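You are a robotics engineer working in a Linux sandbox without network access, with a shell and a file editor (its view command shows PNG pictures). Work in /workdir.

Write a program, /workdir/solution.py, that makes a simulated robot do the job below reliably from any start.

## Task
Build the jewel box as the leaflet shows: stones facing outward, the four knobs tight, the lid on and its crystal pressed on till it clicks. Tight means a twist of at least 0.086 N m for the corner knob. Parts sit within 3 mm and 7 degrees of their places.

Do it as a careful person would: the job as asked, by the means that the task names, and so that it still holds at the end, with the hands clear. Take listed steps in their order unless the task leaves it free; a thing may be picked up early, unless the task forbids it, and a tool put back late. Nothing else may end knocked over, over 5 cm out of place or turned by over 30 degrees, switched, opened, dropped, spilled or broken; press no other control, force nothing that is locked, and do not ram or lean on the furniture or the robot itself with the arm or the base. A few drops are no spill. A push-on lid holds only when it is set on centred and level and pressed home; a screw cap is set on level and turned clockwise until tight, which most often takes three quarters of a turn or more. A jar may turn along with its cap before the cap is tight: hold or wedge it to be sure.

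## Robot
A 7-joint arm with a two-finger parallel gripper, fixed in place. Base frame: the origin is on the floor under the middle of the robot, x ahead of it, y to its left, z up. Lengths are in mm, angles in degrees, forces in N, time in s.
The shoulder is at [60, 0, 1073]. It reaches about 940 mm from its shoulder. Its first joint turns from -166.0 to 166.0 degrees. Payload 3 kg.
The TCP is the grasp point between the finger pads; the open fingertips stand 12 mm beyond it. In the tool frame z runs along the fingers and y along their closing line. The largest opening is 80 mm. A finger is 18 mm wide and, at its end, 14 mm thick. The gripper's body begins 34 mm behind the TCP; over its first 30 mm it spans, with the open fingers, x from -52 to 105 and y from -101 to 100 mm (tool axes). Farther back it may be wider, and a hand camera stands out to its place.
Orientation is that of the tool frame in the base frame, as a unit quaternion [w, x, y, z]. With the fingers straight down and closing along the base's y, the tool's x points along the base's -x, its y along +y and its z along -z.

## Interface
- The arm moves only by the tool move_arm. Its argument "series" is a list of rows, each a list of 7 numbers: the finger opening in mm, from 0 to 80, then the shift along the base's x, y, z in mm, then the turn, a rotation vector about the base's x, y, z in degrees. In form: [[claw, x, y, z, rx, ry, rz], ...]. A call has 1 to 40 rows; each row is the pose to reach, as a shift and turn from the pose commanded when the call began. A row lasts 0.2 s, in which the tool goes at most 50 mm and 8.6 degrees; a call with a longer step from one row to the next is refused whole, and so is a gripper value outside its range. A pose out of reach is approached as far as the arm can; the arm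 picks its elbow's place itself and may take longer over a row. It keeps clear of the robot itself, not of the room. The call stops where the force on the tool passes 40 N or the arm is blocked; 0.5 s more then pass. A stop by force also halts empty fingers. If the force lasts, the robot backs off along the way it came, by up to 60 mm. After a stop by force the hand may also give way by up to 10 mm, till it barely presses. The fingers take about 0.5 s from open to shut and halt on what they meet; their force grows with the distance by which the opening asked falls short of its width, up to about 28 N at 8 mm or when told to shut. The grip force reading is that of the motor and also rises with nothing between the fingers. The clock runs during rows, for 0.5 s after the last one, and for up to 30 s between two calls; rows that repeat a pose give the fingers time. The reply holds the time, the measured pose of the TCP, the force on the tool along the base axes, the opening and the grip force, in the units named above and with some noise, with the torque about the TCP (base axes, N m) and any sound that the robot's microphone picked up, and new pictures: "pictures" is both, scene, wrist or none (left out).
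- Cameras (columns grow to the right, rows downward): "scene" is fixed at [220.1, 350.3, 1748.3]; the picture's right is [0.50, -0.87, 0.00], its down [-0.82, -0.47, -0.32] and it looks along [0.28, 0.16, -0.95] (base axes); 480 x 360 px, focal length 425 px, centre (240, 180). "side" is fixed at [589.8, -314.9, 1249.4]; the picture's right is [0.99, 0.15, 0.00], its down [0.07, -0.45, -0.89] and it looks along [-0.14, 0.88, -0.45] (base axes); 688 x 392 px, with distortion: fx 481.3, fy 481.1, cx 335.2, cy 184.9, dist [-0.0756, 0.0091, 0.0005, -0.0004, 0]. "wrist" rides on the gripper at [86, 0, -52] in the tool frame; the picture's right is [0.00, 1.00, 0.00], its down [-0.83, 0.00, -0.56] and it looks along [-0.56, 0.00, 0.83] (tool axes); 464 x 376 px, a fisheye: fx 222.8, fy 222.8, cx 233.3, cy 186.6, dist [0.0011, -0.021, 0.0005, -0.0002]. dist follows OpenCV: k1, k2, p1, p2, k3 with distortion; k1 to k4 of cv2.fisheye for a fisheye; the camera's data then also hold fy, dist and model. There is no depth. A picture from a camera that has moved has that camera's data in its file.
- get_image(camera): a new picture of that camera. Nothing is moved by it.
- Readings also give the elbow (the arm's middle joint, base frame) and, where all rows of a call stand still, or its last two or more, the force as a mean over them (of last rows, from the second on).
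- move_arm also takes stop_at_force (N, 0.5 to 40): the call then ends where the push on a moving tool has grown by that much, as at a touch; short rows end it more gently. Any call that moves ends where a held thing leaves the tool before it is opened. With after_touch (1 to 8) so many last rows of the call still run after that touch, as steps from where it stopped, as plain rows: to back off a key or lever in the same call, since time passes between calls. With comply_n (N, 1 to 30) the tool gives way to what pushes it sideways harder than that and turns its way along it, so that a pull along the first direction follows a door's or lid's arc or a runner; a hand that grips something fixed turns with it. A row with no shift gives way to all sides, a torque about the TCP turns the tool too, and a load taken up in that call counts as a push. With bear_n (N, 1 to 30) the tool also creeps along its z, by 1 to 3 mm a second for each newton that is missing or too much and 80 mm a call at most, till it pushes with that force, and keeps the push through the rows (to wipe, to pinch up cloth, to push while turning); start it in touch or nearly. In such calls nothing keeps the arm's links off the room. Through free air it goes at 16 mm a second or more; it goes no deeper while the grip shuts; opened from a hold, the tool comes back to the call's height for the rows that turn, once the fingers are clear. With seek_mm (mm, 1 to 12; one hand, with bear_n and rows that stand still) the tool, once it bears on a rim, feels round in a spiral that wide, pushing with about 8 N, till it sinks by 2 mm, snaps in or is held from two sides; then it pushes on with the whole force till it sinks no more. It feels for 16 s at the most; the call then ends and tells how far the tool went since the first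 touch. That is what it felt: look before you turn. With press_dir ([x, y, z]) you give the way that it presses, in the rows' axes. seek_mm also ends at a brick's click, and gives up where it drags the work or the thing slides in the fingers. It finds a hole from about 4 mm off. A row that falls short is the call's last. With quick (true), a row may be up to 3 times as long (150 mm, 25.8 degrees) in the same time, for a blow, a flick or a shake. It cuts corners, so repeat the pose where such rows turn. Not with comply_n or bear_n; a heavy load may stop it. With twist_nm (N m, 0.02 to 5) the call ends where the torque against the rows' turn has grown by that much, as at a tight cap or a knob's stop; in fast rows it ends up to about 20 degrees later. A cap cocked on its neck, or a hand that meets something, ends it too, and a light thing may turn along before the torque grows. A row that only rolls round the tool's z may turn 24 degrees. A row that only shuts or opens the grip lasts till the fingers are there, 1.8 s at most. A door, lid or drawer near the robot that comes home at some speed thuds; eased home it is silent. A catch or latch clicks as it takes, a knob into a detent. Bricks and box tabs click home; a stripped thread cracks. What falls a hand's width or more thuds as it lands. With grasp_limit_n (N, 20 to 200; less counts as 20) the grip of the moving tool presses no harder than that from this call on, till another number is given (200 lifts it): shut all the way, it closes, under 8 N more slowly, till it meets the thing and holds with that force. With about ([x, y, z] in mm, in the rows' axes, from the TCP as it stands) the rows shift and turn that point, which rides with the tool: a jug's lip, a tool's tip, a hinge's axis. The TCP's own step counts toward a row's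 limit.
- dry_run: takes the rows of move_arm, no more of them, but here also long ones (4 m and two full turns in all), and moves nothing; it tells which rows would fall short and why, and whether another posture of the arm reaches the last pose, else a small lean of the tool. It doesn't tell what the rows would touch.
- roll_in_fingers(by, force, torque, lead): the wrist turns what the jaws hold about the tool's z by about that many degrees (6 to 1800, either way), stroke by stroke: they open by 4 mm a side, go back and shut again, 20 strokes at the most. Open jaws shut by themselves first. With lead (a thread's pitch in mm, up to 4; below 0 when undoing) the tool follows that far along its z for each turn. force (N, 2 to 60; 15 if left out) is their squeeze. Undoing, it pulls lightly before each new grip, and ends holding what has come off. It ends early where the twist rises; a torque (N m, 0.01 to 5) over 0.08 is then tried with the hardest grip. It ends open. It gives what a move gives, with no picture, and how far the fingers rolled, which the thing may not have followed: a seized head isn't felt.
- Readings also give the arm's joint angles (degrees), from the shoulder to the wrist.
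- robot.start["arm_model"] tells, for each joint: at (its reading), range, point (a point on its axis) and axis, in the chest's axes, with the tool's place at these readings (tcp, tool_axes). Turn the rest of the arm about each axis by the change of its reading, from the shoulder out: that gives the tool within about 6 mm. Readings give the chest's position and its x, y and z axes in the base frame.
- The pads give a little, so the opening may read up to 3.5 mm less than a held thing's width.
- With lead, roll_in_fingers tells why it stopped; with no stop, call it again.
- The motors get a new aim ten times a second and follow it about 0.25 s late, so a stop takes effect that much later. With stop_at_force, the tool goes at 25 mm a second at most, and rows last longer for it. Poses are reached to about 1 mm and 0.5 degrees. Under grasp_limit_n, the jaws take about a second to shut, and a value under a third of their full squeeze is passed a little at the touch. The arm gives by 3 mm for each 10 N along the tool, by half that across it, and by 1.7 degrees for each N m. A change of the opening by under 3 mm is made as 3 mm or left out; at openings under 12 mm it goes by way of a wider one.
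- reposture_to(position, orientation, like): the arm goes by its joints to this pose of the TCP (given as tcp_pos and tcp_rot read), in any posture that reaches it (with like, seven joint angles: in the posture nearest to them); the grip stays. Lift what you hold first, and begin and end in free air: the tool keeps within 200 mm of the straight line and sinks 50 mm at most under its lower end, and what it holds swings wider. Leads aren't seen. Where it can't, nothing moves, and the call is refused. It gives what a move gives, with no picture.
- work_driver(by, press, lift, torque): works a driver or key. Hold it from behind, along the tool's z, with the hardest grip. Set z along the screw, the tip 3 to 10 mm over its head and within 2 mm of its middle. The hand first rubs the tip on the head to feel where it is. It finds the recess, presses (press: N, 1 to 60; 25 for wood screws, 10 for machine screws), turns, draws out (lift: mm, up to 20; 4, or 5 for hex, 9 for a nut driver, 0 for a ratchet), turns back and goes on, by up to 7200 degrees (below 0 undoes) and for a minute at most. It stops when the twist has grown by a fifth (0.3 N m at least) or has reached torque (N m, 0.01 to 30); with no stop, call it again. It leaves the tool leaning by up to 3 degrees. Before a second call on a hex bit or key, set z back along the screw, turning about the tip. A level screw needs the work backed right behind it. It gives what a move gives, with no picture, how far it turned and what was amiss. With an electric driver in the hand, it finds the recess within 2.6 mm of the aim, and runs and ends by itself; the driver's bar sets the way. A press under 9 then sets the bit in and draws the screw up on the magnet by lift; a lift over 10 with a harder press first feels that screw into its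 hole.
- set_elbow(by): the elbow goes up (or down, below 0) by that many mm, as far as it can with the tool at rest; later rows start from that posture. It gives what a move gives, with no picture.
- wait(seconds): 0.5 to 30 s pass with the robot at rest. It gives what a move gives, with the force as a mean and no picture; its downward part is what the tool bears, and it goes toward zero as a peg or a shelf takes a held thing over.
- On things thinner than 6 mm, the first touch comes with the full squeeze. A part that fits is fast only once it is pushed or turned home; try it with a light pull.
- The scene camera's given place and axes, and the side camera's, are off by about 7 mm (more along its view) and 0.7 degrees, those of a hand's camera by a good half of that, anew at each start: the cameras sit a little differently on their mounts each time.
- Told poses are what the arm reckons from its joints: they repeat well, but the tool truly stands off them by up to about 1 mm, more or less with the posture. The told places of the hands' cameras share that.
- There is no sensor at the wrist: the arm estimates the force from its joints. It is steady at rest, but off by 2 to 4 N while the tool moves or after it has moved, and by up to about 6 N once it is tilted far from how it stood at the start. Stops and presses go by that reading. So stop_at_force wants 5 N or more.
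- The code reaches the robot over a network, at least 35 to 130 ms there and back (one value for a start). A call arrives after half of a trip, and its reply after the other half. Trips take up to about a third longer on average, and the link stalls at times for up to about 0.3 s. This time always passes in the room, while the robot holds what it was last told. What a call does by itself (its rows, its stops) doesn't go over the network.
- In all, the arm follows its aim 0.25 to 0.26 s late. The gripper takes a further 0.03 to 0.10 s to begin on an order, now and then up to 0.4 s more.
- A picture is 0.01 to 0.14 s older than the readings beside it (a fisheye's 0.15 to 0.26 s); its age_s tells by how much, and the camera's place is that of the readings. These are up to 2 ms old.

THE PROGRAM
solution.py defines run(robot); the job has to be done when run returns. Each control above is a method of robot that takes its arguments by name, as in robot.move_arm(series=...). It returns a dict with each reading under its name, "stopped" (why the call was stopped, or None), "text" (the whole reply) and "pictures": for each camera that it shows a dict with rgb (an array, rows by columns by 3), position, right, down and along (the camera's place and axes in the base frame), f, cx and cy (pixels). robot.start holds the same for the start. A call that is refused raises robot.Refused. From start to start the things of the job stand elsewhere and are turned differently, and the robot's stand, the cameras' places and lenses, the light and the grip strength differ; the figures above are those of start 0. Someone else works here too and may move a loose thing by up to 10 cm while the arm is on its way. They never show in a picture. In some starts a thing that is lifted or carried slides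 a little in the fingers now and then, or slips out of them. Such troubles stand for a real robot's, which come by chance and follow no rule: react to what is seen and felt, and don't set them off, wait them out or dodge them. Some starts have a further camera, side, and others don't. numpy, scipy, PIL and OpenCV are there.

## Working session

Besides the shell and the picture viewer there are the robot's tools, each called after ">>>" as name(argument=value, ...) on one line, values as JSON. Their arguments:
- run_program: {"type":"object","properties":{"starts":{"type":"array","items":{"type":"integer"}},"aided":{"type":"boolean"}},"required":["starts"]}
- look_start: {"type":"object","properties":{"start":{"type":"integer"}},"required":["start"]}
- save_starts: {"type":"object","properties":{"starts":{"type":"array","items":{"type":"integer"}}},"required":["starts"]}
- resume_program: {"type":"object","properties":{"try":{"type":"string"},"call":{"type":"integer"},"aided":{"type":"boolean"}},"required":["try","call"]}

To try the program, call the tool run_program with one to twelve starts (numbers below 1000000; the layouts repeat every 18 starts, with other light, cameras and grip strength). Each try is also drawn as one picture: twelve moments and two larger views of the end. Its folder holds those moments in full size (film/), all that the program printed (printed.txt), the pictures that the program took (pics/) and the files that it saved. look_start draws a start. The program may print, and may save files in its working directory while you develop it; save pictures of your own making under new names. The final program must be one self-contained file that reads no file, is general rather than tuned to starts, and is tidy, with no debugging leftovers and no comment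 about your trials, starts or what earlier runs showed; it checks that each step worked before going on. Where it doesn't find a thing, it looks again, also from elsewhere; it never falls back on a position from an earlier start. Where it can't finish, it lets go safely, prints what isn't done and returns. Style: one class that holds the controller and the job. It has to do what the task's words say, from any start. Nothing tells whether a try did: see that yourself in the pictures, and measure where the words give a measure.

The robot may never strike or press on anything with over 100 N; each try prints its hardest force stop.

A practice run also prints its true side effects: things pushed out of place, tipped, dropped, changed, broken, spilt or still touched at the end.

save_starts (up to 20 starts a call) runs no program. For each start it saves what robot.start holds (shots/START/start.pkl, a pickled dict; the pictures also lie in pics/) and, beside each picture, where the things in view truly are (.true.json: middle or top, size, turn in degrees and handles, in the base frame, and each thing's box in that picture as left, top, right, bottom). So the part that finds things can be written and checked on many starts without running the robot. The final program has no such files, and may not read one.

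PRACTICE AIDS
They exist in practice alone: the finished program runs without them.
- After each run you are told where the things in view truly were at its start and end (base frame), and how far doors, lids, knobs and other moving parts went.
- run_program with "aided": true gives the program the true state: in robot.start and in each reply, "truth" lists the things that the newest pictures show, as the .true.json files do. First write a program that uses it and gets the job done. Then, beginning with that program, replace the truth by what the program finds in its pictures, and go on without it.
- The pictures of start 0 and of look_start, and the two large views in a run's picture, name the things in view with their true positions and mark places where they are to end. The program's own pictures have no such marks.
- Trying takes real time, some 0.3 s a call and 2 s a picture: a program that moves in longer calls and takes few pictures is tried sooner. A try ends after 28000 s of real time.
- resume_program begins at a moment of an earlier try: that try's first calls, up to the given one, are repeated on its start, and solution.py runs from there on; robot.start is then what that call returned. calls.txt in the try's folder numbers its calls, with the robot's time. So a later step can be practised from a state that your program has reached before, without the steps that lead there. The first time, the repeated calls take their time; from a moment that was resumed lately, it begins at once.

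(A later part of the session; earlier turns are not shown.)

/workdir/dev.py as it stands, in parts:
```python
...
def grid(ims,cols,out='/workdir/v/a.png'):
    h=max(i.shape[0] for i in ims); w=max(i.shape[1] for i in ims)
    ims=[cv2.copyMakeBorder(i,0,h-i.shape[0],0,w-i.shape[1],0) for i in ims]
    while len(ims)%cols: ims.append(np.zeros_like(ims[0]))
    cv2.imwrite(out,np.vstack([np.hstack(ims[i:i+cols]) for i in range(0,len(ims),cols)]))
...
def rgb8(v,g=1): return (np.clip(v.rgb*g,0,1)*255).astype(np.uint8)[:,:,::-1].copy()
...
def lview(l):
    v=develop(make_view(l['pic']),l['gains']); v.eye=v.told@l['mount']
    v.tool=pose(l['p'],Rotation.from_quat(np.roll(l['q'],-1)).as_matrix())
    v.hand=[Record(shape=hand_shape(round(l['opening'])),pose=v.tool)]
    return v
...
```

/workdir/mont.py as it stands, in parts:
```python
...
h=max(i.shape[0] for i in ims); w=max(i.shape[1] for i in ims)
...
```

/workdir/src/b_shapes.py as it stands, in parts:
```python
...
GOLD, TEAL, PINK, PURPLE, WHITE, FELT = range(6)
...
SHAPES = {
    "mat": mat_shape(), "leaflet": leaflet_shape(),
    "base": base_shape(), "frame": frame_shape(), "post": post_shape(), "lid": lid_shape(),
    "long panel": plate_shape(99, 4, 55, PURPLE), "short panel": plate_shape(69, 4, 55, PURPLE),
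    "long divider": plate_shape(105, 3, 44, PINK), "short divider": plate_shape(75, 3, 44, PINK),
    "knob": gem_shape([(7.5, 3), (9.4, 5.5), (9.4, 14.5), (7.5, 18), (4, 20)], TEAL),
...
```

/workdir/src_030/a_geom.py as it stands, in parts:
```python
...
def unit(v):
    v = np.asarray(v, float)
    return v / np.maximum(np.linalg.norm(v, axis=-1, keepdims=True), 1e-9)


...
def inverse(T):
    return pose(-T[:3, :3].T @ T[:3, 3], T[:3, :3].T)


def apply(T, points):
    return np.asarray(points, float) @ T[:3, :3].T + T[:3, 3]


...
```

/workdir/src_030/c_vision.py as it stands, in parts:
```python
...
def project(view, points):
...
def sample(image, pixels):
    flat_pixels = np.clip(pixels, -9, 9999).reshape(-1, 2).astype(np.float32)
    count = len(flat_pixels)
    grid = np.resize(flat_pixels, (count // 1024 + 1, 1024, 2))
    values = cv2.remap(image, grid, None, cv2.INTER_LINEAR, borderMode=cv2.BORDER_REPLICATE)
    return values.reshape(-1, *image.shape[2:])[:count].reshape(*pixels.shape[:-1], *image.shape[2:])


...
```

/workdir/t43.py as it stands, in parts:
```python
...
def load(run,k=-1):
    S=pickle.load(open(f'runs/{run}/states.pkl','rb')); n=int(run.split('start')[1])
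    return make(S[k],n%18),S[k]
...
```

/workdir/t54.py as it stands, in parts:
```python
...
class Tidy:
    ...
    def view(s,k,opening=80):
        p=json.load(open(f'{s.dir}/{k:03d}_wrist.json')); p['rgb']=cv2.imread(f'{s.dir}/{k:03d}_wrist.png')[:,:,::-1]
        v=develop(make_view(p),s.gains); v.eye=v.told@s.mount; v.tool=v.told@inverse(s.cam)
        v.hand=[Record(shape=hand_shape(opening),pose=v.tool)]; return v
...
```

```bash
cd /workdir && cat src/b_shapes.py; cat src/a_geom.py
```

```text
# ---------------------------------------------------------------- shapes

def spaced(start, end, step):
    return np.linspace(start, end, 2 + int(np.linalg.norm(end - start) / step))


def lattice(*values):
    return np.stack(np.meshgrid(*values, indexing="ij"), -1).reshape(-1, len(values)).astype(float)


def corners(x, y, z):
    """Corners of a box; each argument is a (low, high) range or a width about zero."""
    return lattice(*(s if isinstance(s, tuple) else (-s / 2, s / 2) for s in (x, y, z)))


def lathe(profile, sides=16, at=(0, 0)):
    angles = np.arange(sides) * 2 * np.pi / sides
    return np.array([(at[0] + r * np.cos(a), at[1] + r * np.sin(a), z) for r, z in profile for a in angles])


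def rectangle(x, y, at=(0, 0)):
    return np.array([(-x, -y), (x, -y), (x, y), (-x, y)]) / 2 + at


def solid(points, colour, outlined=True):
    """A convex body with its face planes and, for each edge, the two ends and the two face normals."""
    hull = ConvexHull(points)
    edges = []
    for i, neighbours in enumerate(hull.neighbors):
        for k, j in enumerate(neighbours):
            a, b = hull.equations[i, :3], hull.equations[j, :3]
            if i < j and a @ b < 0.9999:
                edges.append([*points[np.delete(hull.simplices[i], k)], a, b])
    body = Record(points=points[hull.vertices], planes=np.unique(hull.equations.round(5), axis=0),
                  edges=np.array(edges), colour=colour, outlined=outlined)
    body.wire = np.unique(np.round([p for a, b, _, _ in edges for p in spaced(a, b, 6)], 1), axis=0)
    inner = lattice(*(spaced(low, high, 8) for low, high in zip(points.min(0), points.max(0))))
    body.cloud = np.vstack([body.wire, inner[depth_inside(body, inner) > -0.1]])
    return body


def rim(polygon, z, up=1, hole=False):
    """Edges round a flat face at height z (up is -1 for an underside), or round a hole in it."""
    edges = []
    for a, b in zip(polygon, np.roll(polygon, -1, axis=0)):
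        wall = unit([b[1] - a[1], a[0] - b[0], 0]) * (-1 if hole else 1)
        edges.append([(*a, z), (*b, z), Z * up, wall])
    return np.array(edges, float)


def shape(solids, lines=(), step=2.5):
    """Bodies, plus points along their edges and along further (edges, colour) lines, for fitting."""
    samples, colours = [], []
    for edges, colour in [(s.edges, s.colour) for s in solids if s.outlined] + list(lines):
        for a, b, n1, n2 in edges:
            count = max(1, round(np.linalg.norm(b - a) / step))
            for t in (np.arange(count) + 0.5) / count:
                samples.append([a + (b - a) * t, unit(b - a), n1, n2])
                colours.append(colour)
    samples = np.array(samples).reshape(-1, 4, 3)
    points = np.vstack([s.points for s in solids])
    low, high = points.min(0), points.max(0)
    return Record(solids=solids, at=samples[:, 0], along=samples[:, 1], n1=samples[:, 2], n2=samples[:, 3],
                  colours=np.array(colours, int), points=points, middle=(low + high) / 2, size=high - low,
                  radius=np.linalg.norm(high - low) / 2, cloud=np.vstack([s.cloud for s in solids]))


def depth_inside(body, points):
    """How far each point lies inside a convex body; below zero outside."""
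    return -(points @ body.planes[:, :3].T + body.planes[:, 3]).max(1)


def blocks(body, points, eye):
    """Which of the sight lines from the points to the eye pass through the body."""
    start = points @ body.planes[:, :3].T + body.planes[:, 3] + 0.15
    rate = (body.planes[:, :3] @ eye + body.planes[:, 3] + 0.15) - start
    rate = np.where(np.abs(rate) < 1e-9, 1e-9, rate)
    cross = -start / rate
    enter = np.where(rate < 0, cross, 0).max(1)
    leave = np.where(rate > 0, cross, 1).min(1)
    return enter < leave


GOLD, TEAL, PINK, PURPLE, WHITE, FELT = range(6)
RODS = [(56, 41), (-56, 41), (-56, -41), (56, -41)]
FLOOR, ROD_TOP, POST_HEIGHT, FRAME_HEIGHT = 16.5, 86.0, 56.0, 6.0
FRAME_TOP = FLOOR + POST_HEIGHT + FRAME_HEIGHT
MAT_SIZE, MAT_THICKNESS = np.array([727.0, 290.0]), 8.0
RACKS = [("long panel", -164.5, -100, 50), ("long panel", -164.5, -10, 50), ("long divider", -164.5, 80, 53),
         ("short divider", -299.5, -100, 38), ("short panel", -299.5, -10, 35), ("short panel", -299.5, 80, 35)]


def base_shape():
    bodies = [solid(corners(142, 112, (0, FLOOR)), WHITE)]
    for x, y in RODS:
        span = [tuple(sorted(np.sign(c) * np.array([2.75, p]))) for c, p in zip((x, y), (44, 37.5))]
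        bodies.append(solid(corners(*span, (FLOOR, FLOOR + 6)), PINK))
        bodies.append(solid(lathe([(2.5, FLOOR + 8), (2.5, ROD_TOP - 1), (1.5, ROD_TOP)], 8, (x, y)), GOLD))
    return shape(bodies, step=4)


def frame_shape():
    bars = [corners(132, (y - 9.75, y + 9.75), (0, FRAME_HEIGHT)) for y in (-41.25, 41.25)]
    bars += [corners((x - 9.75, x + 9.75), 102, (0, FRAME_HEIGHT)) for x in (-56.25, 56.25)]
    lines = [rim(lathe([(3.5, 0)], 8, at)[:, :2], FRAME_HEIGHT, 1, True) for at in RODS]
    for z, up in ((FRAME_HEIGHT, 1), (0, -1)):
        lines += [rim(rectangle(132, 102), z, up), rim(rectangle(93, 63), z, up, True)]
    return shape([solid(bar, GOLD, False) for bar in bars], [(line, GOLD) for line in lines], 3.5)


def post_shape():
    """The grooves are in the faces toward +x and +y."""
    ends = [(rim(rectangle(8.8, 8.8), z, up, True), GOLD) for z, up in ((POST_HEIGHT, 1), (0, -1))]
    return shape([solid(corners(20, 20, (0, POST_HEIGHT)), GOLD)], ends, 2)


def plate_shape(length, thickness, height, colour):
    """A panel or divider; a panel's stones face toward -y."""
    points = np.vstack([corners(length, thickness, (2.5, height)), corners(length - 4, 2, (0, 1))])
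    return shape([solid(points, colour)])


def gem_shape(profile, colour):
    """A knob or the crystal: a faceted barrel on a gold collar."""
    radius, collar = profile[0]
    return shape([solid(lathe(profile, 12), colour), solid(lathe([(radius, 0), (radius, collar)], 12), GOLD)], step=2)


def lid_shape(low=4.0, high=8.0, boss=21.0, cut=4.0, radius=8.8):
    plate = np.vstack([corners(100, 70 - 2 * cut, (low, high)), corners(100 - 2 * cut, 70, (low, high))])
    return shape([solid(plate, PURPLE), solid(corners(90, 60, (0, low)), PURPLE, False),
                  solid(lathe([(radius, high), (radius, boss)]), GOLD), solid(lathe([(2, boss), (2, 28)], 8), GOLD)])


def mat_shape():
    """The kit's mat, from the middle of its top, with its racks, pegs and bars."""
    fittings = [lathe([(3.5, 0), (3.5, 12)], 6, (121, y)) for y in (80, 19, -42, -103)]
    for at in [(181, y) for y in (80, 19, -42, -103)] + [(271, -72)]:
        fittings.append(lathe([(6, 0), (6, 3), (1.5, 9)], 6, at))
    fittings += [corners((x - 4, x + 4), (10, 129), (0, 12)) for x in (259, 319)]
    for _, x, y, half in RACKS:
        fittings += [corners((x + end - 6, x + end + 6), (y - 9, y + 9), (0, 13)) for end in (1 - half, half - 1)]
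    bodies = [solid(corners(*MAT_SIZE, (-MAT_THICKNESS, 0)), FELT, False)]
    bodies[0].cloud = bodies[0].wire
    bodies += [solid(points, WHITE, False) for points in fittings]
    return shape(bodies, [(rim(rectangle(*(MAT_SIZE - 8)), 0), FELT)], 12)


def leaflet_shape():
    """The sheet, from the middle of its foot, and the side walls of the wedge that it lies on."""
    wedge = ((0, 0), (305, 0), (76, -132))
    walls = [np.array([(x + inset, y, z) for inset in (-3, 3) for y, z in wedge]) for x in (-209, 209)]
    return shape([solid(points, WHITE) for points in (corners(424, (0, 312), (-10, 3)), *walls)], step=50)


def hand_boxes(opening):
    """The hand as (low corner, high corner) boxes in the tool's axes."""
    half = opening / 2
    finger = [((-9, half, -7), (9, half + 14, 12)), ((-11, half + 8, -20), (11, half + 20, -5)),
              ((-11, half + 10, -34), (11, half + 28, -18))]
    other = [((a[0], -b[1], a[2]), (b[0], -a[1], b[2])) for a, b in finger]
    body = [((-22, -101, -50), (22, 101, -34)), ((-32, -101, -105), (32, 101, -50)),
            ((-52, -18, -105), (-22, 18, -42)), ((-55, -55, -300), (55, 55, -100)),
            ((30, -16, -105), (85, 16, -62)), ((82, -16, -90), (109, 16, -47))]
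    return np.array(finger + other + body, float)


@functools.lru_cache
def hand_shape(opening):
    """What the wrist camera sees of the hand."""
    bodies = [corners((-22, 22), 202, (-100, -34))]
    for side in (1, -1):
        half = side * opening / 2
        bodies.append(corners(18, (half, half + side * 14), (-7, 11.5)))
        bodies.append(np.vstack([corners(19, (half + side * 9, half + side * 16), (-7, -6)),
                                 corners(22, (half + side * 14, half + side * 28), (-36, -22))]))
    return shape([solid(points, FELT, False) for points in bodies], [(rim(rectangle(1, 1), 0), FELT)])


SHAPES = {
    "mat": mat_shape(), "leaflet": leaflet_shape(),
    "base": base_shape(), "frame": frame_shape(), "post": post_shape(), "lid": lid_shape(),
    "long panel": plate_shape(99, 4, 55, PURPLE), "short panel": plate_shape(69, 4, 55, PURPLE),
    "long divider": plate_shape(105, 3, 44, PINK), "short divider": plate_shape(75, 3, 44, PINK),
    "knob": gem_shape([(7.5, 3), (9.4, 5.5), (9.4, 14.5), (7.5, 18), (4, 20)], TEAL),
    "crystal": gem_shape([(8.5, 3), (11, 6.5), (11, 15), (8.5, 19), (4.5, 21.5)], PINK)}

GEMS = ("knob", "crystal")
PLATES = ("long panel", "short panel", "long divider", "short divider")


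def make_thing(kind, T):
    """A part; once it is mounted, seat is its pose on the base and fast tells that it holds there."""
    return Record(kind=kind, shape=SHAPES[kind], pose=T, seat=None, fast=False, snags=0, balked=False, turned=0, base=None)


@functools.lru_cache(maxsize=2)
def joined_shape(seats):
    bodies = [solid(apply(np.reshape(seat, (4, 4)), body.points), body.colour, body.outlined)
              for kind, seat in seats for body in SHAPES[kind].solids]
    return shape(SHAPES["base"].solids + bodies, step=4)


def joined(base, parts):
    """The base and the parts mounted on it as one thing."""
    return Record(shape=joined_shape(tuple((part.kind, tuple(part.seat.flat)) for part in parts)), pose=base.pose)


def middle(thing):
    return apply(thing.pose, thing.shape.middle)


def top_of(thing):
    return apply(thing.pose, thing.shape.points)[:, 2].max()


def tilt(thing):
    return angle_between(thing.pose[:3, 2], Z)


def is_over(thing, base):
    return (np.abs(apply(inverse(base.pose), middle(thing))[:2]) < base.shape.size[:2] / 2).all()


def racks_for(kind, mat):
    return [mat.pose @ shift(x, y) for holds, x, y, _ in RACKS if holds == kind]


def ground(mat, points):
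    """The height of the mat or the table under each point."""
    on_mat = (np.abs(apply(inverse(mat.pose), points)[..., :2]) < MAT_SIZE / 2).all(-1)
    return mat.pose[2, 3] - MAT_THICKNESS * ~on_mat
"""Builds the jewel box: posts, panels, dividers, frame, knobs, lid and crystal, in the leaflet's order.

Lengths are in mm and angles in degrees. A pose is a 4 x 4 matrix. Every part has a shape whose origin is the
middle of its foot; parts are found by colour and then measured by fitting that shape to the wrist pictures.
"""
import contextlib
import functools
import itertools
from types import SimpleNamespace as Record

import cv2
import numpy as np
from scipy import ndimage
from scipy.spatial import ConvexHull, cKDTree
from scipy.spatial.transform import Rotation

X, Y, Z = np.eye(3)


# ---------------------------------------------------------------- poses

def unit(v):
    v = np.asarray(v, float)
    return v / np.maximum(np.linalg.norm(v, axis=-1, keepdims=True), 1e-9)


def pose(position=(0, 0, 0), axes=None):
    T = np.eye(4)
    T[:3, 3] = position
    if axes is not None:
        T[:3, :3] = axes
    return T


def shift(x=0.0, y=0.0, z=0.0):
    return pose((x, y, z))


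def raised(T, by):
    return shift(z=by) @ T


def turn(axis, degrees):
    return pose(axes=Rotation.from_rotvec(np.asarray(axis, float) * degrees, degrees=True).as_matrix())


def inverse(T):
    return pose(-T[:3, :3].T @ T[:3, 3], T[:3, :3].T)


def apply(T, points):
    return np.asarray(points, float) @ T[:3, :3].T + T[:3, 3]


def rotvec(T):
    return Rotation.from_matrix(T[:3, :3]).as_rotvec(degrees=True)


def nudged(T, step):
    """The pose shifted by step[:3] and turned about its own origin by step[3:], both in the outer axes."""
    return pose(T[:3, 3] + step[:3], turn(step[3:], 1)[:3, :3] @ T[:3, :3])


def difference(T, U):
    """The step for which nudged(U, step) is T."""
    return np.r_[T[:3, 3] - U[:3, 3], rotvec(T @ inverse(U))]


def distance(T, U):
    return float(np.linalg.norm(T[:3, 3] - U[:3, 3]))


def angle_between(a, b):
    return float(np.degrees(np.arccos(np.clip(unit(a) @ unit(b), -1, 1))))


def bearing(v):
    return float(np.degrees(np.arctan2(v[1], v[0])))


def wrap(degrees, period=360):
    return (degrees + period / 2) % period - period / 2


def flat(x, y, z, yaw):
    return shift(x, y, z) @ turn(Z, yaw)


def aligned(T, axis, direction):
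    """The pose after the least turn about its origin that lays its own axis along the direction."""
    now = T[:3, :3] @ axis
    pivot = np.cross(now, direction)
    if np.linalg.norm(pivot) < 1e-6:
        pivot = np.cross(now, [0.3, 0.5, 0.8])
    return nudged(T, np.r_[0, 0, 0, unit(pivot) * angle_between(now, direction)])


def tool_pose(position, heading, pitch=0.0):
    """Fingers down and the camera looking toward the heading; a positive pitch lifts the camera."""
    return shift(*position) @ turn(Z, heading) @ turn(Y, pitch + 180)
```

```bash
cd /workdir && cat src/c_vision.py; cat t54.py; cat t69.py; cat t68.py; cat dev.py
```

```text
# ---------------------------------------------------------------- pictures

def ramp(value, low, high):
    return np.clip((value - low) / (high - low), 0, 1)


def colour_maps(rgb):
    """How much each pixel of a white-balanced picture looks like each material, from 0 to 1."""
    hue, sat, val = cv2.split(cv2.cvtColor(cv2.GaussianBlur(rgb, (0, 0), 0.7), cv2.COLOR_RGB2HSV))

    def near(centre, width, fade):
        return ramp(np.abs(wrap(hue - centre)), width + fade, width)

    lit = ramp(val, 0.03, 0.07)
    faded_pink = near(320, 25, 10) * ramp(sat, 0.1, 0.22) * ramp(val, 0.8, 0.95)
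    purple = near(268, 30, 15) * ramp(sat, 0.1, 0.27) * lit * (1 - faded_pink)
    return np.dstack([
        near(45, 13, 10) * ramp(sat, 0.36, 0.55) * lit,
        near(183, 22, 14) * ramp(sat, 0.17, 0.36) * lit,
        np.maximum(near(335, 20, 12) * ramp(sat, 0.18, 0.35) * lit, faded_pink),
        cv2.morphologyEx(purple, cv2.MORPH_CLOSE, cv2.getStructuringElement(cv2.MORPH_ELLIPSE, (9, 9))),
        ramp(sat, 0.3, 0.18) * ramp(val, 0.25, 0.45),
        near(130, 45, 25) * ramp(sat, 0.04, 0.09) * ramp(sat, 0.45, 0.3) * ramp(val, 0.6, 0.45)]).astype(np.float32)


def make_view(picture):
    """A picture with its camera: told is the camera's reported pose and eye the corrected one."""
    axes = Rotation.from_matrix(np.column_stack([picture[k] for k in ("right", "down", "along")])).as_matrix()
    raw = np.asarray(picture["rgb"], np.float32) / 255
    view = Record(told=pose(picture["position"], axes), eye=pose(picture["position"], axes), raw=raw, hand=[],
                  size=raw.shape[1::-1], focal=np.array([picture["f"], picture.get("fy", picture["f"])]),
                  centre=np.array([picture["cx"], picture["cy"]]), model=picture.get("model"), dist=picture.get("dist"))
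    view.lit = in_picture(view, np.dstack(np.meshgrid(*map(np.arange, view.size))))
    return view


def develop(view, gains):
    rgb = np.minimum(view.raw * np.float32(gains / np.min(gains)), 1)
    view.rgb, view.maps = cv2.GaussianBlur(rgb, (0, 0), 0.6), colour_maps(rgb)
    return view


def project(view, points):
    local = (points - view.eye[:3, 3]) @ view.eye[:3, :3]
    off = np.maximum(np.hypot(local[..., 0], local[..., 1]), 1e-9)
    if view.model == "fisheye":
        theta = np.minimum(np.arctan2(off, local[..., 2]), 1.6)
        radius = theta * np.polyval([*view.dist[::-1], 1], theta ** 2)
    else:
        radius = off / np.maximum(local[..., 2], 1e-3)
    return local[..., :2] * (radius / off)[..., None] * view.focal + view.centre


def in_picture(view, pixels, border=4):
    inside = (pixels > border).all(-1) & (pixels < np.array(view.size) - 1 - border).all(-1)
    if view.model == "fisheye":
        inside &= np.linalg.norm(pixels - view.centre, axis=-1) < 228 - border
    return inside


@functools.lru_cache
def sight_lines(size, focal, centre, dist):
    """The direction that each pixel of the fisheye sees, in the camera's axes."""
    off = (np.dstack(np.meshgrid(*map(np.arange, size))) - centre) / focal
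    theta = np.linspace(0, 1.6, 400)
    theta = np.interp(np.linalg.norm(off, axis=2), theta * np.polyval([*dist[::-1], 1], theta ** 2), theta)
    return np.dstack([unit(off) * np.sin(theta)[..., None], np.cos(theta)]).astype(np.float32)


def render(view, things):
    """For each pixel, the distance to the nearest of the things and that thing's colour there."""
    rays = sight_lines(view.size, tuple(view.focal), tuple(view.centre), tuple(view.dist))
    depth, colour = np.full(rays.shape[:2], np.inf, np.float32), np.full(rays.shape[:2], -1, np.int8)
    for thing in things:
        camera = inverse(thing.pose) @ view.eye
        for body in thing.shape.solids:
            pixels = project(view, apply(thing.pose, body.wire))
            (left, top), (right, bottom) = np.clip([pixels.min(0) - 1, pixels.max(0) + 2], 0, view.size).astype(int)
            window = np.s_[top:bottom, left:right]
            rate = rays[window] @ (body.planes[:, :3] @ camera[:3, :3]).T.astype(np.float32) + 1e-9
            cross = -(body.planes @ camera[:, 3]).astype(np.float32) / rate
            enter, leave = np.where(rate < 0, cross, 0).max(2), np.where(rate > 0, cross, np.inf).min(2)
            nearer = (enter < leave) & (enter < depth[window])
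            depth[window][nearer], colour[window][nearer] = enter[nearer], body.colour
    return depth, colour


def sample(image, pixels):
    flat_pixels = np.clip(pixels, -9, 9999).reshape(-1, 2).astype(np.float32)
    count = len(flat_pixels)
    grid = np.resize(flat_pixels, (count // 1024 + 1, 1024, 2))
    values = cv2.remap(image, grid, None, cv2.INTER_LINEAR, borderMode=cv2.BORDER_REPLICATE)
    return values.reshape(-1, *image.shape[2:])[:count].reshape(*pixels.shape[:-1], *image.shape[2:])


def hidden(view, points, things):
    """Which points are covered by the hand or by one of the things."""
    eye = view.eye[:3, 3]
    covered = np.zeros(len(points), bool)
    sight = points - eye
    length = np.linalg.norm(sight, axis=1)
    for thing in [*things, *view.hand]:
        to_thing = apply(thing.pose, thing.shape.middle) - eye
        nearest = np.clip(sight @ to_thing / length ** 2, 0, 1)[:, None] * sight
        close = np.flatnonzero(~covered & (np.linalg.norm(nearest - to_thing, axis=1) < thing.shape.radius))
        if len(close):
            back = inverse(thing.pose)
            local, local_eye = apply(back, points[close]), apply(back, eye)
            for body in thing.shape.solids:
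                covered[close] |= blocks(body, local, local_eye)
    return covered


def visible_edges(view, thing, others):
    """The shape's edge points that this view should show, with the outward direction in the picture."""
    form, axes = thing.shape, thing.pose[:3, :3]
    at, n1, n2 = apply(thing.pose, form.at), form.n1 @ axes.T, form.n2 @ axes.T
    to_eye = unit(view.eye[:3, 3] - at)
    face1, face2 = (n1 * to_eye).sum(1), (n2 * to_eye).sum(1)
    outline = (face1 > 0) != (face2 > 0)
    crease = (np.minimum(face1, face2) > 0.15) & ((n1 * n2).sum(1) < 0.5)
    keep = np.flatnonzero((outline | crease) & in_picture(view, project(view, at)))
    keep = keep[~hidden(view, at[keep], [thing, *others])]
    at = at[keep]
    pixels = project(view, at)
    slopes = np.stack([project(view, at + 0.1 * e) - pixels for e in (X, Y, Z)], -1) * 10
    tangent = np.einsum("nij,nj->ni", slopes, form.along[keep] @ axes.T)
    normal = unit(tangent[:, ::-1] * [1, -1])
    slope = np.einsum("ni,nij->nj", normal, slopes)
    sign = np.where((slope * (n1 + n2)[keep]).sum(1) < 0, -1, 1)[:, None]
    return Record(at=at, pixels=pixels, normal=normal * sign, slope=slope * sign, outline=outline[keep],
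                  colours=form.colours[keep])


def find_edges(view, edges, reach):
    """For each expected edge point: how many pixels further out the picture shows it, and how clearly."""
    steps = np.arange(-reach - 3, reach + 3.01, 0.5)
    line = edges.pixels[:, None] + edges.normal[:, None] * steps[:, None]
    rgb = sample(view.rgb, line)
    change = np.linalg.norm(rgb[:, 7:-3] - rgb[:, 3:-7], axis=2)
    own = np.zeros(line.shape[:2], np.float32)
    for colour in np.unique(edges.colours):
        rows = edges.colours == colour
        own[rows] = sample(np.ascontiguousarray(view.maps[..., colour]), line[rows])
    inner, outer = own[:, :-10], own[:, 10:]
    contrast = change / (change + 0.3 * np.linalg.norm(rgb[:, 5:-5], axis=2) + 0.03)
    fitting = np.where(edges.outline[:, None], (0.15 + inner) * (1.3 - outer), 0.1 + 0.6 * np.minimum(inner, outer))
    offsets = steps[6:-6]
    peak = (change[:, 1:-1] >= change[:, :-2]) & (change[:, 1:-1] >= change[:, 2:])
    score = (contrast * fitting)[:, 1:-1] * peak
    best = (score * np.exp(-0.5 * (offsets / reach) ** 2)).argmax(1)
    rows = np.arange(len(best))
    a, b, c = (change[rows, best + k] for k in range(3))
    fine = np.clip(0.25 * (a - c) / np.minimum(a - 2 * b + c, -1e-6), -0.25, 0.25)
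    return offsets[best] + fine, np.minimum(score[rows, best] / 0.4, 1)


def edge_equations(view, thing, others, reach):
    """Edge points, the pixels that each moves per mm, the misses in pixels and their weights."""
    edges = visible_edges(view, thing, others)
    if not len(edges.at):
        return edges.at, edges.slope, np.zeros(0), np.zeros(0)
    miss, clarity = find_edges(view, edges, reach)
    return edges.at, edges.slope, miss, clarity / (1 + (miss / (0.35 * reach)) ** 2)


def motion_rows(at, slope, centre):
    return np.hstack([slope, np.radians(np.cross(at - centre, slope))])


def fit(thing, views, others, freedom, reaches=(6, 4, 3, 2, 2, 2), axes=np.eye(3)):
    """Moves the thing's pose onto the edges in the views. Returns the share of its edges that were found.

    freedom is how far the pose may be expected to go along and about the axes.
    """
    first = thing.pose
    both = np.kron(np.eye(2), axes)
    prior = both @ np.diag(1 / np.square(freedom)) @ both.T
    quality = 0.0
    for reach in reaches:
        normal, right = prior.copy(), -prior @ difference(thing.pose, first)
        found = total = 0
        for view in views:
            at, slope, miss, weight = edge_equations(view, thing, others, reach)
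            rows = motion_rows(at, slope, thing.pose[:3, 3])
            normal += rows.T @ (rows * weight[:, None])
            right += rows.T @ (weight * miss)
            found, total = found + weight.sum(), total + len(weight)
        thing.pose = nudged(thing.pose, np.linalg.solve(normal, right))
        quality = found / max(total, 15 * len(views))
    return quality


def fit_mount(mount, things, views, others=(), reaches=(32, 28, 24, 20, 16, 12, 10, 8, 6, 4, 3, 2, 2, 2, 2)):
    """Fits the camera's true place on its told one, together with things that stand level in all views."""
    size = 6 + 6 * len(things)
    prior = np.diag(1 / np.square([4, 4, 6, 0.6, 0.6, 0.6] + [30, 30, 30, 0.02, 0.02, 30] * len(things)))
    for reach in reaches:
        normal, right = prior.copy(), np.zeros(size)
        right[:6] = -prior[:6, :6] @ difference(mount, np.eye(4))
        for view in views:
            view.eye = view.told @ mount
            for k, thing in enumerate(things):
                rest = [t for t in (*things, *others) if t is not thing]
                at, slope, miss, weight = edge_equations(view, thing, rest, reach)
                rows = np.zeros((len(at), size))
                rows[:, :6] = -motion_rows(at, slope, view.eye[:3, 3]) @ np.kron(np.eye(2), view.told[:3, :3])
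                rows[:, 6 + 6 * k:12 + 6 * k] = motion_rows(at, slope, thing.pose[:3, 3])
                normal += rows.T @ (rows * weight[:, None])
                right += rows.T @ (weight * miss)
        step = np.linalg.solve(normal, right)
        mount = nudged(mount, step[:6])
        for k, thing in enumerate(things):
            thing.pose = nudged(thing.pose, step[6 + 6 * k:12 + 6 * k])
    for view in views:
        view.eye = view.told @ mount
    return mount
from dev import *
class Tidy:
    def __init__(s,run):
        s.n=int(run.split('start')[1]); s.dir=f'runs/{run}/pics'; s.start=pickle.load(open(f'shots/{s.n}/start.pkl','rb'))
        s.cam=inverse(reported_pose(s.start))@make_view(s.start['pictures']['wrist']).told
        s.mount=np.eye(4); s.gains=np.ones(3); s.truth=truth0(s.n); s.mat=make_thing('mat',true_mat(s.n))
        s.ids=sorted(int(f.split('/')[-1][:3]) for f in glob.glob(s.dir+'/*_wrist.png'))
        s.gains=felt_gains([s.view(k) for k in s.ids[1:7]],s.mat)
        b=[t for t in s.truth if t['name']=='marble base'][0]; s.base=make_thing('base',flat(*b['centre'][:2],748,b['yaw']))
        s.mount=fit_mount(s.mount,[s.base],[s.view(k) for k in s.ids[7:13]],[]); s.mat.base=s.base
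    def view(s,k,opening=80):
        p=json.load(open(f'{s.dir}/{k:03d}_wrist.json')); p['rgb']=cv2.imread(f'{s.dir}/{k:03d}_wrist.png')[:,:,::-1]
        v=develop(make_view(p),s.gains); v.eye=v.told@s.mount; v.tool=v.told@inverse(s.cam)
        v.hand=[Record(shape=hand_shape(opening),pose=v.tool)]; return v
def box(T,n): return [make_thing('base',T)]+[make_thing(k,T@seat) for k,seat in STEPS[:n]]
def rel(T,U):
    D=inverse(U)@T; return np.r_[D[:3,3],rotvec(D)]
from t54 import *
r=Tidy('030_start9004'); th=box(r.base.pose,0)+[make_thing(k,r.base.pose@s) for k,s in STEPS[:3]]
lid=make_thing('lid',flat(173,405,748,-48)); V=[r.view(k) for k in (179,180,181)]; fit(lid,V,th,LEVEL); th.append(lid); print(show(lid.pose))
for ids in ((179,180,181),(203,204,205),(182,183,184,185,187,188),(191,192,193,194,196,198),(207,208,209)):
    V=[r.view(k) for k in ids]; sc=make_scene(V,th)
    G=search('post',sc,r.mat,count=3) if len(ids)>3 else search('post',sc,r.mat,np.array([200,400,760]),count=2)
    for g in G:
        f=refined('post',g,sc,r.mat); print(ids[0],apply(g,f.shape.middle),round(angle_between(g[:3,2],Z)),'->',middle(f),round(tilt(f)),round(bearing(f.pose[:3,2])),'%.2f'%f.score)
from t64 import *
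for run,t,kind in (('029_start10816',422,'long panel'),('029_start10802',1091,'short divider'),('029_start10807',1718,'short panel'),('029_start10800',839,'short panel'),('029_start10800',933,'short panel'),('029_start10815',983,'short panel'),('029_start10800',564,'short panel'),('029_start10809',754,'short panel')):
    S=pickle.load(open(f'runs/{run}/states.pkl','rb')); L=pickle.load(open(f'runs/{run}/log.pkl','rb'))
    k=max(i for i,l in enumerate(L) if l['time']<=t+.6); l=L[min(k+1,len(L)-1)]; del L
    s=[s for s in S if s['time']<=t][-1]
    s=dict(s,mat=l['mat'],parts=[(k,T,seat,True) for (k,T,h),seat in list(zip(l['things'],l['seats']))[1:]])
    b=make(s,int(run[-5:])%18); c=[p for p in b.loose if p.kind==kind]; p=max(c,key=tilt) if t!=564 else max(c,key=lambda p:distance(p.pose,b.base.pose))
    t0=time.time(); print(run,t,middle(p),round(tilt(p)),chain2(b,p,STEPS[s['step']][1]),round(time.time()-t0),flush=True)
import glob,pickle,sys,os
for f in sorted(glob.glob('/workdir/src/*.py')): exec(compile(open(f).read(),f,'exec'))
np.set_printoptions(precision=2,suppress=True,linewidth=150)
def draw(view,things,sc=3,crop=None,res=True,label=''):
    im=cv2.resize((np.clip(view.rgb,0,1)*255).astype(np.uint8)[:,:,::-1],None,fx=sc,fy=sc,interpolation=cv2.INTER_CUBIC)
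    for t in things:
        e=visible_edges(view,t,[o for o in things if o is not t])
        for p,o in zip(e.pixels,e.outline):
            cv2.circle(im,tuple(int(round(c*16)) for c in (p+.5)*sc-.5),12,(0,255,0) if o else (255,255,0),-1,cv2.LINE_AA,4)
    if crop is not None:
        c,r=crop; c=project(view,np.array(c,float)) if len(c)==3 else np.array(c)
        im=cv2.getRectSubPix(im,(int(2*r*sc),int(2*r*sc)),tuple(map(float,np.clip(c,0,np.array(view.size)-1)*sc)))
    cv2.putText(im,label,(3,12),0,.45,(0,255,255),1)
    return im
def grid(ims,cols,out='/workdir/v/a.png'):
    h=max(i.shape[0] for i in ims); w=max(i.shape[1] for i in ims)
    ims=[cv2.copyMakeBorder(i,0,h-i.shape[0],0,w-i.shape[1],0) for i in ims]
    while len(ims)%cols: ims.append(np.zeros_like(ims[0]))
    cv2.imwrite(out,np.vstack([np.hstack(ims[i:i+cols]) for i in range(0,len(ims),cols)]))
def ortho(view,T,xr,yr,z,sc):
    xs=np.arange(xr[0],xr[1],1/sc); ys=np.arange(yr[1],yr[0],-1/sc)
    P=np.stack([*np.meshgrid(xs,ys),np.full((len(ys),len(xs)),z)],-1)
    return (np.clip(sample(view.rgb,project(view,apply(T,P))),0,1)*255).astype(np.uint8)[:,:,::-1].copy()
def show(T): return np.r_[T[:3,3],bearing(T[:3,0]),angle_between(T[:3,2],Z)]
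def tune(builder,params,T,views,others=(),free=(9,9,.01,.01,.01,9),steps=(1,.5,.25,.12),reach=3):
    params=dict(params); th=Record(shape=builder(**params),pose=T)
    def score(p):
        t=Record(shape=builder(**p),pose=th.pose); w=np.concatenate([edge_equations(v,t,others,reach)[3] for v in views]); return w.mean()
    for st in steps:
        fit(th,views,others,free,(4,3,2,2)); best=score(params)
        for k in params:
            for sg in (1,-1):
                for _ in range(8):
                    p=dict(params); p[k]+=sg*st; s=score(p)
                    if s>best: best,params=s,p
                    else: break
        th.shape=builder(**params)
    print({k:round(v,2) for k,v in params.items()},round(best,3),show(th.pose)); return th

import json,time
def truth0(i):
    T={}
    for f in glob.glob(f'/workdir/shots/{i}/pics/*.true.json'):
        for t in json.load(open(f))['things']: T[(t['name'],tuple(t['centre']))]=t
    return list(T.values())
def true_mat(i):
    f=[t for t in truth0(i) if t['name']=='top frame'][0]
    return flat(*f['centre'][:2],748,f['yaw'])@shift(-289,-69.5,0)
def wrist_view(l,m=np.eye(4),gains=np.ones(3)):
    v=develop(make_view(l['pic']),gains); v.eye=v.told@m
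    v.tool=pose(l['p'],Rotation.from_quat(np.roll(l['q'],-1)).as_matrix())
    v.hand=[Record(shape=hand_shape(l['opening']),pose=v.eye@inverse(m)@inverse(v.told)@v.tool)]
    return v

KIND={'marble base':'base','corner post':'post','top frame':'frame','jewel box lid':'lid','corner knob':'knob'}
def versus(t,truth):
    c=[u for u in truth if KIND.get(u['name'],u['name'])==t.kind]
    if not c: return None
    u=min(c,key=lambda u:np.linalg.norm(middle(t)-u['centre']))
    if np.linalg.norm(middle(t)-u['centre'])>40: return None
    return np.r_[middle(t)-u['centre'],wrap(bearing(t.pose[:3,0])-u['yaw'],{'post':90,'knob':.001}.get(t.kind,180)),tilt(t),u['tilt']]
def falsecol(v):
    pal=np.float32([(0,200,255),(255,255,0),(160,100,255),(255,0,120),(120,120,120),(0,50,0),(0,0,0)])
    return np.clip(v.maps[...,:7]@pal[:v.maps.shape[2]],0,255).astype(np.uint8)
def rgb8(v,g=1): return (np.clip(v.rgb*g,0,1)*255).astype(np.uint8)[:,:,::-1].copy()
def logged(run,name=None):
    L=pickle.load(open(glob.glob(f'/workdir/runs/{run}*/log.pkl')[0],'rb'))
    return [l for l in L if name is None or l['name']==name]
def lview(l):
    v=develop(make_view(l['pic']),l['gains']); v.eye=v.told@l['mount']
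    v.tool=pose(l['p'],Rotation.from_quat(np.roll(l['q'],-1)).as_matrix())
    v.hand=[Record(shape=hand_shape(round(l['opening'])),pose=v.tool)]
    return v
def lthings(l): return [make_thing(k,T) for k,T,h in l['things']]
```

```bash
cd /workdir && cat mont.py; ls runs/030_start9006/pics | sed -n '1,400p' | tr '\n' ' ' | cut -c1-100; python - <<'E'
import pickle
H=pickle.load(open('held_plates.pkl','rb')); print(type(H),len(H)); h=H[0]; print(type(h), h.keys() if hasattr(h,'keys') else [type(x) for x in h])
E
python mont.py v/a.png 4 1 runs/030_start9006/pics/250_wrist.png runs/030_start9006/pics/272_wrist.png runs/030_start9015/pics/320_wrist.png runs/030_start9015/pics/343_wrist.png; cat x10.py; cat dbg.py; cat mk.sh
```

```text
import sys,cv2,numpy as np
out=sys.argv[1]; cols=int(sys.argv[2]); sc=float(sys.argv[3]); ims=[]
for f in sys.argv[4:]:
    crop=None
    if '@' in f: f,c=f.split('@'); crop=list(map(int,c.split(',')))
    im=cv2.imread(f)
    if crop: im=im[crop[1]:crop[3],crop[0]:crop[2]]
    im=cv2.resize(im,None,fx=sc,fy=sc,interpolation=cv2.INTER_CUBIC if sc>=1 else cv2.INTER_AREA)
    cv2.putText(im,f.split('/')[-1][:-4],(3,12),0,.45,(0,255,255),1); ims.append(im)
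h=max(i.shape[0] for i in ims); w=max(i.shape[1] for i in ims)
ims=[cv2.copyMakeBorder(i,0,h-i.shape[0],0,w-i.shape[1],0) for i in ims]
while len(ims)%cols: ims.append(np.zeros_like(ims[0]))
cv2.imwrite(out,np.vstack([np.hstack(ims[i:i+cols]) for i in range(0,len(ims),cols)]))
000_scene.json 000_scene.png 000_side.json 000_side.png 000_wrist.json 000_wrist.png 003_wrist.json 
<class 'list'> 414
<class 'dict'> dict_keys(['name', 'time', 'pic', 'p', 'q', 'j', 'opening', 'truth', 'mount', 'gains', 'mat', 'things', 'seats', 'run', 'kind', 'held'])

import zlib
class Dropper(Debug):
    def __init__(self, robot):
        super().__init__(robot)
        rng=np.random.default_rng(zlib.crc32(str(robot.start['arm_model']['point']).encode()+robot.start['pictures']['scene']['rgb'].tobytes()[:3000]))
        self.drops={int(k):float(rng.uniform(0.05,0.45)) for k in (rng.choice([4,5]),rng.choice([6,7]),8,9)}
        if rng.random()<.5: self.drops[9]=-1
        self.note('drops',self.drops)
    def carry_to(self,seat):
        k=int(self.tag.split(':')[1])
        if k in self.drops:
            f=self.drops.pop(k)
            if f<0:
                self.grip=shift(z=PAD)@turn(Y,-25)@shift(z=-PAD)@self.grip; self.note('PIVOT'); self.rise(30)
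            else:
                d=(self.base.pose[:3,3]-self.aim[:3,3])*[1,1,0]; d=unit(d)*min(f*np.linalg.norm(d),np.linalg.norm(d)-150)
                self.go(glide(self.aim,shift(*d*.6)@self.aim))
                part,self.held=self.held,None
                self.move(glide(self.aim,shift(*d*.4)@self.aim,count=3)+[shift(*d*.4)@self.aim]*2,self.width+8)
                part.pose=rested(part.kind,self.tool@self.grip,self.mat); self.note('DROP',f,np.linalg.norm(d))
                raise Setback('dropped on purpose')
        super().carry_to(seat)
    def mount_part(self,kind,seat):
        if kind=='frame': raise StopIteration
        super().mount_part(kind,seat)
    def persist(self, action, *a):
        try: super().persist(action,*a)
        except Setback:
            if not a or a[0] not in PLATES: raise
            self.note('GAVE UP STEP'); print('gave up',a[0]); self.give_up()
ATTEMPTS=7
def run(robot):
    b=Dropper(robot)
    try: b.resume(); b.build()
    except StopIteration: pass
    except Exception: traceback.print_exc(file=OUT); print('CRASH')
    b.finish()


import pickle, time, traceback
np.set_printoptions(precision=1, suppress=True, linewidth=200)
KIND={'marble base':'base','corner post':'post','top frame':'frame','jewel box lid':'lid','corner knob':'knob'}
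class Debug(Builder):
    quiet=False
    def __init__(self, robot):
        super().__init__(robot); self.log=[]; self.tag='start'; self.truth=robot.start.get('truth') or []; self.t0=time.time(); self.states=[]; self.fresh=True
    def take_reply(self, reply, resync=False):
        if reply.get('truth'): self.truth=reply['truth']
        if reply.get('heard') or (reply['stopped'] and 'as was asked' not in reply['stopped'] and 'twist' not in reply['stopped']) or 'out of reach' in reply['text'] and not self.quiet:
            self.reply=reply; self.note('!!',reply['stopped'],reply.get('heard'),reply['tcp_pos'],reply['wrist_force'],reply['joint angles'],[l for l in reply['text'].split('\n') if 'reach' in l])
        super().take_reply(reply, resync)
    def view(self):
        v=super().view(); l=self.reply
        self.log.append(dict(name=self.tag,time=l['time'],pic=dict(l['pictures']['wrist']),p=l['tcp_pos'],q=l['tcp_rot'],j=l['joint angles'],opening=l['opening'],truth=l.get('truth'),mount=self.mount,gains=self.gains,
            mat=self.mat.pose.copy(),things=[(t.kind,t.pose.copy(),t is self.held) for t in [self.leaflet,*self.parts]],seats=[None]+[t.seat for t in self.parts]))
        return v
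    def vs(self,t):
        c=[u for u in self.truth if KIND.get(u['name'],u['name'])==t.kind and np.linalg.norm(middle(t)-u['centre'])<40]
        if not c: return 'at %s tilt %.0f'%(middle(t),tilt(t))
        u=min(c,key=lambda u:np.linalg.norm(middle(t)-u['centre']))
        return '%s yaw %.1f tilt %.0f/%d'%(middle(t)-u['centre'],wrap(bearing(t.pose[:3,0])-u['yaw'],180 if t.kind in('base','frame','lid') else 360),tilt(t),u['tilt'])
    def remeasure(self,part,views):
        old=part.pose; ok=super().remeasure(part,views)
        self.note('seen',part.kind,ok,getattr(part,'score',0),'moved %.0f'%np.linalg.norm(middle(part)-apply(old,part.shape.middle)),self.vs(part))
        return ok
    def take_stock(self,n):
        self.note('STOCK',n); super().take_stock(n); self.note('stock',[p.kind for p in self.parts if p.seat is None])
    def find_base(self):
        self.note('FINDBASE'); super().find_base()
    def prepare(self):
        if not self.fresh: return
        super().prepare()
        self.note('mount',difference(self.mount,np.eye(4)),'base',self.vs(self.base),'parts',len(self.parts),'t',round(time.time()-self.t0))
    def mount_part(self,kind,seat):
        k=[i for i,(a,b) in enumerate(STEPS) if b is seat][0]
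        p=self.part_in(kind,seat)
        if not self.fresh and p and p.fast and k<self.first: return
        self.tag='%s:%d'%(kind,k); self.note('==',self.tag,'t',round(time.time()-self.t0)); self.states.append(dict(self.state(),step=k))
        super().mount_part(kind,seat)
    def note(self,*words):
        f=lambda w: '%.2f'%w if isinstance(w,(float,np.floating)) else str(np.array(w) if isinstance(w,list) else w).replace('\n',' | ')
        extra=' TRUE '+self.vs(self.held) if self.held and words[0] in ('grip','lower') and self.truth else ''
        print('%4.0f'%self.reply['time'],*map(f,words),extra,file=OUT,flush=True)
    def state(self):
        return dict(time=self.reply['time'],arm=self.arm,aim=self.aim,opening=self.opening,mount=self.mount,gains=self.gains,mat=self.mat.pose.copy(),leaflet=self.leaflet.pose,
            parts=[(p.kind,p.pose.copy(),p.seat,p.fast) for p in self.parts])
    def restore(self,s):
        for k in ('arm','aim','opening','mount','gains'): setattr(self,k,s[k])
        self.mat=make_thing('mat',s['mat']); self.leaflet=make_thing('leaflet',s['leaflet']); self.parts=[]
        for k,T,seat,*fast in s['parts']: p=make_thing(k,T); p.seat=seat; p.fast=fast[0] if fast else seat is not None; self.parts.append(p)
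        self.base=self.mat.base=self.parts[0]; self.fresh=False; self.first=s['step']
    def resume(self):
        if self.robot.start['time']>0:
            S=pickle.load(open('/workdir/resume.pkl','rb'))
            if isinstance(S,dict): S=[dict(s,step=k) for k,s in S.items()]
            self.restore(min(S,key=lambda s:abs(s['time']-self.robot.start['time'])))
    def finish(self):
        pickle.dump(self.states,open('states.pkl','wb')); pickle.dump(self.log,open('log.pkl','wb'))
        print('time',self.reply['time'],round(time.time()-self.t0))
OUT=open('out.txt','w')
Debug.make_room=lambda self: Builder.make_room(self) if self.fresh else None
#!/bin/sh
cat /workdir/src/*.py /workdir/dbg.py /workdir/$1 > /workdir/solution.py && python -m py_compile /workdir/solution.py
```

View /workdir/v/a.png

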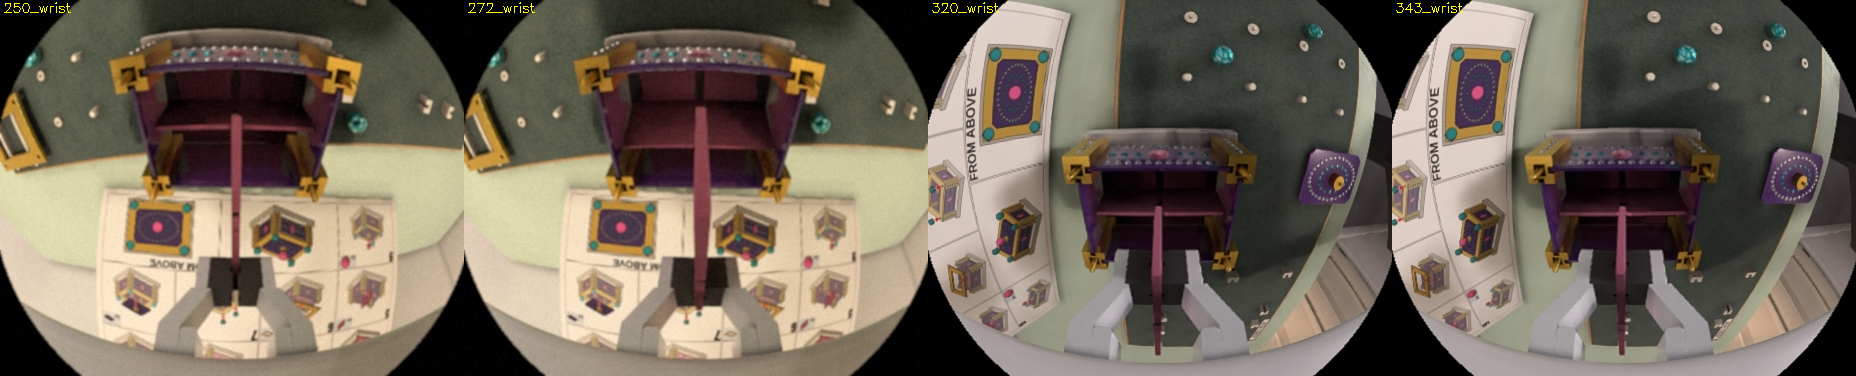

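```bash
cd /workdir && cat > t71.py <<'E'
from t54 import *
H=[h for h in pickle.load(open('held_plates.pkl','rb')) if 'divider' in h['kind']]
def short_by(view,kind,T):
    length,_,height=SHAPES[kind].size
    ends=project(view,apply(T,[(length/2,0,height),(-length/2,0,height)])); far,near=ends[np.argsort(-ends[:,1])]
    steps=np.arange(-12,40); line=far+steps[:,None]*unit(near-far)
    prof=np.max([sample(view.maps,line+(dx,0))[:,PINK] for dx in (-2,-1,0,1,2)],axis=0)
    k=np.flatnonzero(np.convolve(prof,np.ones(5)/5,'valid')>.5)
    return far,(steps[k[0]] if len(k) else 99),prof
ims=[]
for h in H:
    v=lview(h); T=[T for k,T,held in h['things'] if held][0]; G=inverse(v.tool)@T
    far,s,prof=short_by(v,h['kind'],T)
    if h['kind']=='short divider':
        print(h['run'][:14],int(h['time']),apply(G,(0,0,44)).round(),far.round(),s,'%.2f'%prof[12+6:12+12].mean())
        if s>4 or s<-6: im=rgb8(v,1.3)[90:376,170:300].copy(); cv2.circle(im,(int(far[0])-170+8,int(far[1])-90),2,(0,255,0),-1); cv2.putText(im,'%s %d'%(h['run'][-5:],s),(2,12),0,.4,(0,255,255)); ims.append(im)
grid(ims,12)
E
python t71.py
```

```text
018_start10 634 [ 21.  -0. -12.] [237. 319.] -2 1.00
018_start10 634 [ 21.  -0. -12.] [237. 319.] -2 1.00
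018_start12 670 [-22.   0. -12.] [234. 350.] 1 0.99
018_start12 670 [-22.   0. -12.] [234. 350.] 1 0.99
018_start14 699 [ 21.  -0. -11.] [222. 308.] -2 1.00
018_start14 699 [ 21.  -0. -11.] [222. 308.] -2 1.00
018_start2 612 [-22.   0. -12.] [233. 355.] -3 0.81
018_start2 612 [-22.   0. -12.] [233. 355.] -3 0.81
018_start2 663 [-21.  -0. -12.] [233. 355.] 0 1.00
018_start2 663 [-21.  -0. -12.] [233. 355.] 0 1.00
018_start4 607 [-22.  -0. -12.] [232. 346.] 6 0.75
018_start4 607 [-22.  -0. -12.] [232. 346.] 6 0.75
018_start6 633 [ 22.   0. -12.] [242. 306.] -1 1.00
018_start6 633 [ 22.   0. -12.] [242. 306.] -1 1.00
018_start7 784 [-22.  -0. -12.] [240. 348.] 2 1.00
018_start7 784 [-22.  -0. -12.] [240. 348.] 2 1.00
018_start9 767 [-21.  -0. -11.] [228. 348.] 4 0.99
018_start9 767 [-21.  -0. -11.] [228. 348.] 4 0.99
019_start1800 640 [ 22.   0. -11.] [232. 295.] -2 1.00
019_start1800 640 [ 22.   0. -11.] [232. 295.] -2 1.00
019_start1801 583 [-22.   0. -12.] [233. 353.] -1 1.00
019_start1801 583 [-22.   0. -12.] [233. 353.] -1 1.00
019_start1803 568 [ 22.   0. -11.] [224. 314.] -2 1.00
019_start1803 568 [ 22.   0. -11.] [224. 314.] -2 1.00
019_start1808 586 [-22.   0. -11.] [231. 352.] -1 1.00
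019_start1808 586 [-22.   0. -11.] [231. 352.] -1 1.00
019_start1811 804 [-21.   0. -12.] [232. 342.] 12 0.00
019_start1811 804 [-21.   0. -12.] [232. 342.] 12 0.00
019_start1815 577 [ 22.  -0. -12.] [220. 313.] 0 1.00
019_start1815 577 [ 22.  -0. -12.] [220. 313.] 0 1.00
019_start1817 563 [ 22.   0. -12.] [242. 307.] -2 1.00
019_start1817 563 [ 22.   0. -12.] [242. 307.] -2 1.00
022_start3602 640 [-22.  -0. -11.] [233. 357.] 0 1.00
022_start3602 640 [-22.  -0. -11.] [233. 357.] 0 1.00
022_start3605 730 [-22.   0. -12.] [237. 350.] 4 0.91
022_start3605 730 [-22.   0. -12.] [237. 350.] 4 0.91
022_start3607 690 [ 22.  -0. -12.] [246. 305.] -1 1.00
022_start3607 690 [ 22.  -0. -12.] [246. 305.] -1 1.00
022_start3608 605 [-21.   0. -12.] [233. 348.] 3 1.00
022_start3608 605 [-21.   0. -12.] [233. 348.] 3 1.00
022_start3609 632 [ 22.   0. -12.] [248. 304.] 1 1.00
022_start3609 632 [ 22.   0. -12.] [248. 304.] 1 1.00
022_start3610 581 [ 21.  -0. -12.] [234. 301.] -1 1.00
022_start3610 581 [ 21.  -0. -12.] [234. 301.] -1 1.00
022_start3613 692 [-22.   0. -12.] [234. 351.] 1 1.00
022_start3613 692 [-22.   0. -12.] [234. 351.] 1 1.00
022_start3614 755 [ 21.   0. -11.] [244. 317.] -2 1.00
022_start3614 755 [ 21.   0. -11.] [244. 317.] -2 1.00
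022_start3616 670 [ 21.   0. -12.] [238. 300.] -3 1.00
022_start3616 670 [ 21.   0. -12.] [238. 300.] -3 1.00
024_start5400 648 [-22.  -0. -12.] [239. 346.] 5 0.84
024_start5400 648 [-22.  -0. -12.] [239. 346.] 5 0.84
024_start5401 597 [-22.   0. -11.] [232. 363.] -2 1.00
024_start5401 597 [-22.   0. -11.] [232. 363.] -2 1.00
024_start5402 619 [-22.   0. -11.] [231. 351.] -1 1.00
024_start5402 619 [-22.   0. -11.] [231. 351.] -1 1.00
024_start5403 628 [ 22.  -0. -11.] [224. 294.] -1 1.00
024_start5403 628 [ 22.  -0. -11.] [224. 294.] -1 1.00
024_start5404 584 [-22.   0. -12.] [234. 351.] 1 1.00
024_start5404 584 [-22.   0. -12.] [234. 351.] 1 1.00
024_start5406 727 [ 22.  -0. -12.] [237. 302.] -1 1.00
024_start5406 727 [ 22.  -0. -12.] [237. 302.] -1 1.00
024_start5411 644 [-22.  -0. -12.] [229. 354.] 1 1.00
024_start5411 644 [-22.  -0. -12.] [229. 354.] 1 1.00
024_start5412 602 [-22.  -0. -12.] [238. 355.] 0 1.00
024_start5412 602 [-22.  -0. -12.] [238. 355.] 0 1.00
024_start5415 595 [-22.   0. -12.] [228. 342.] 9 0.20
024_start5415 595 [-22.   0. -12.] [228. 342.] 9 0.20
024_start5417 594 [-22.  -0. -12.] [238. 349.] 0 1.00
024_start5417 594 [-22.  -0. -12.] [238. 349.] 0 1.00
```

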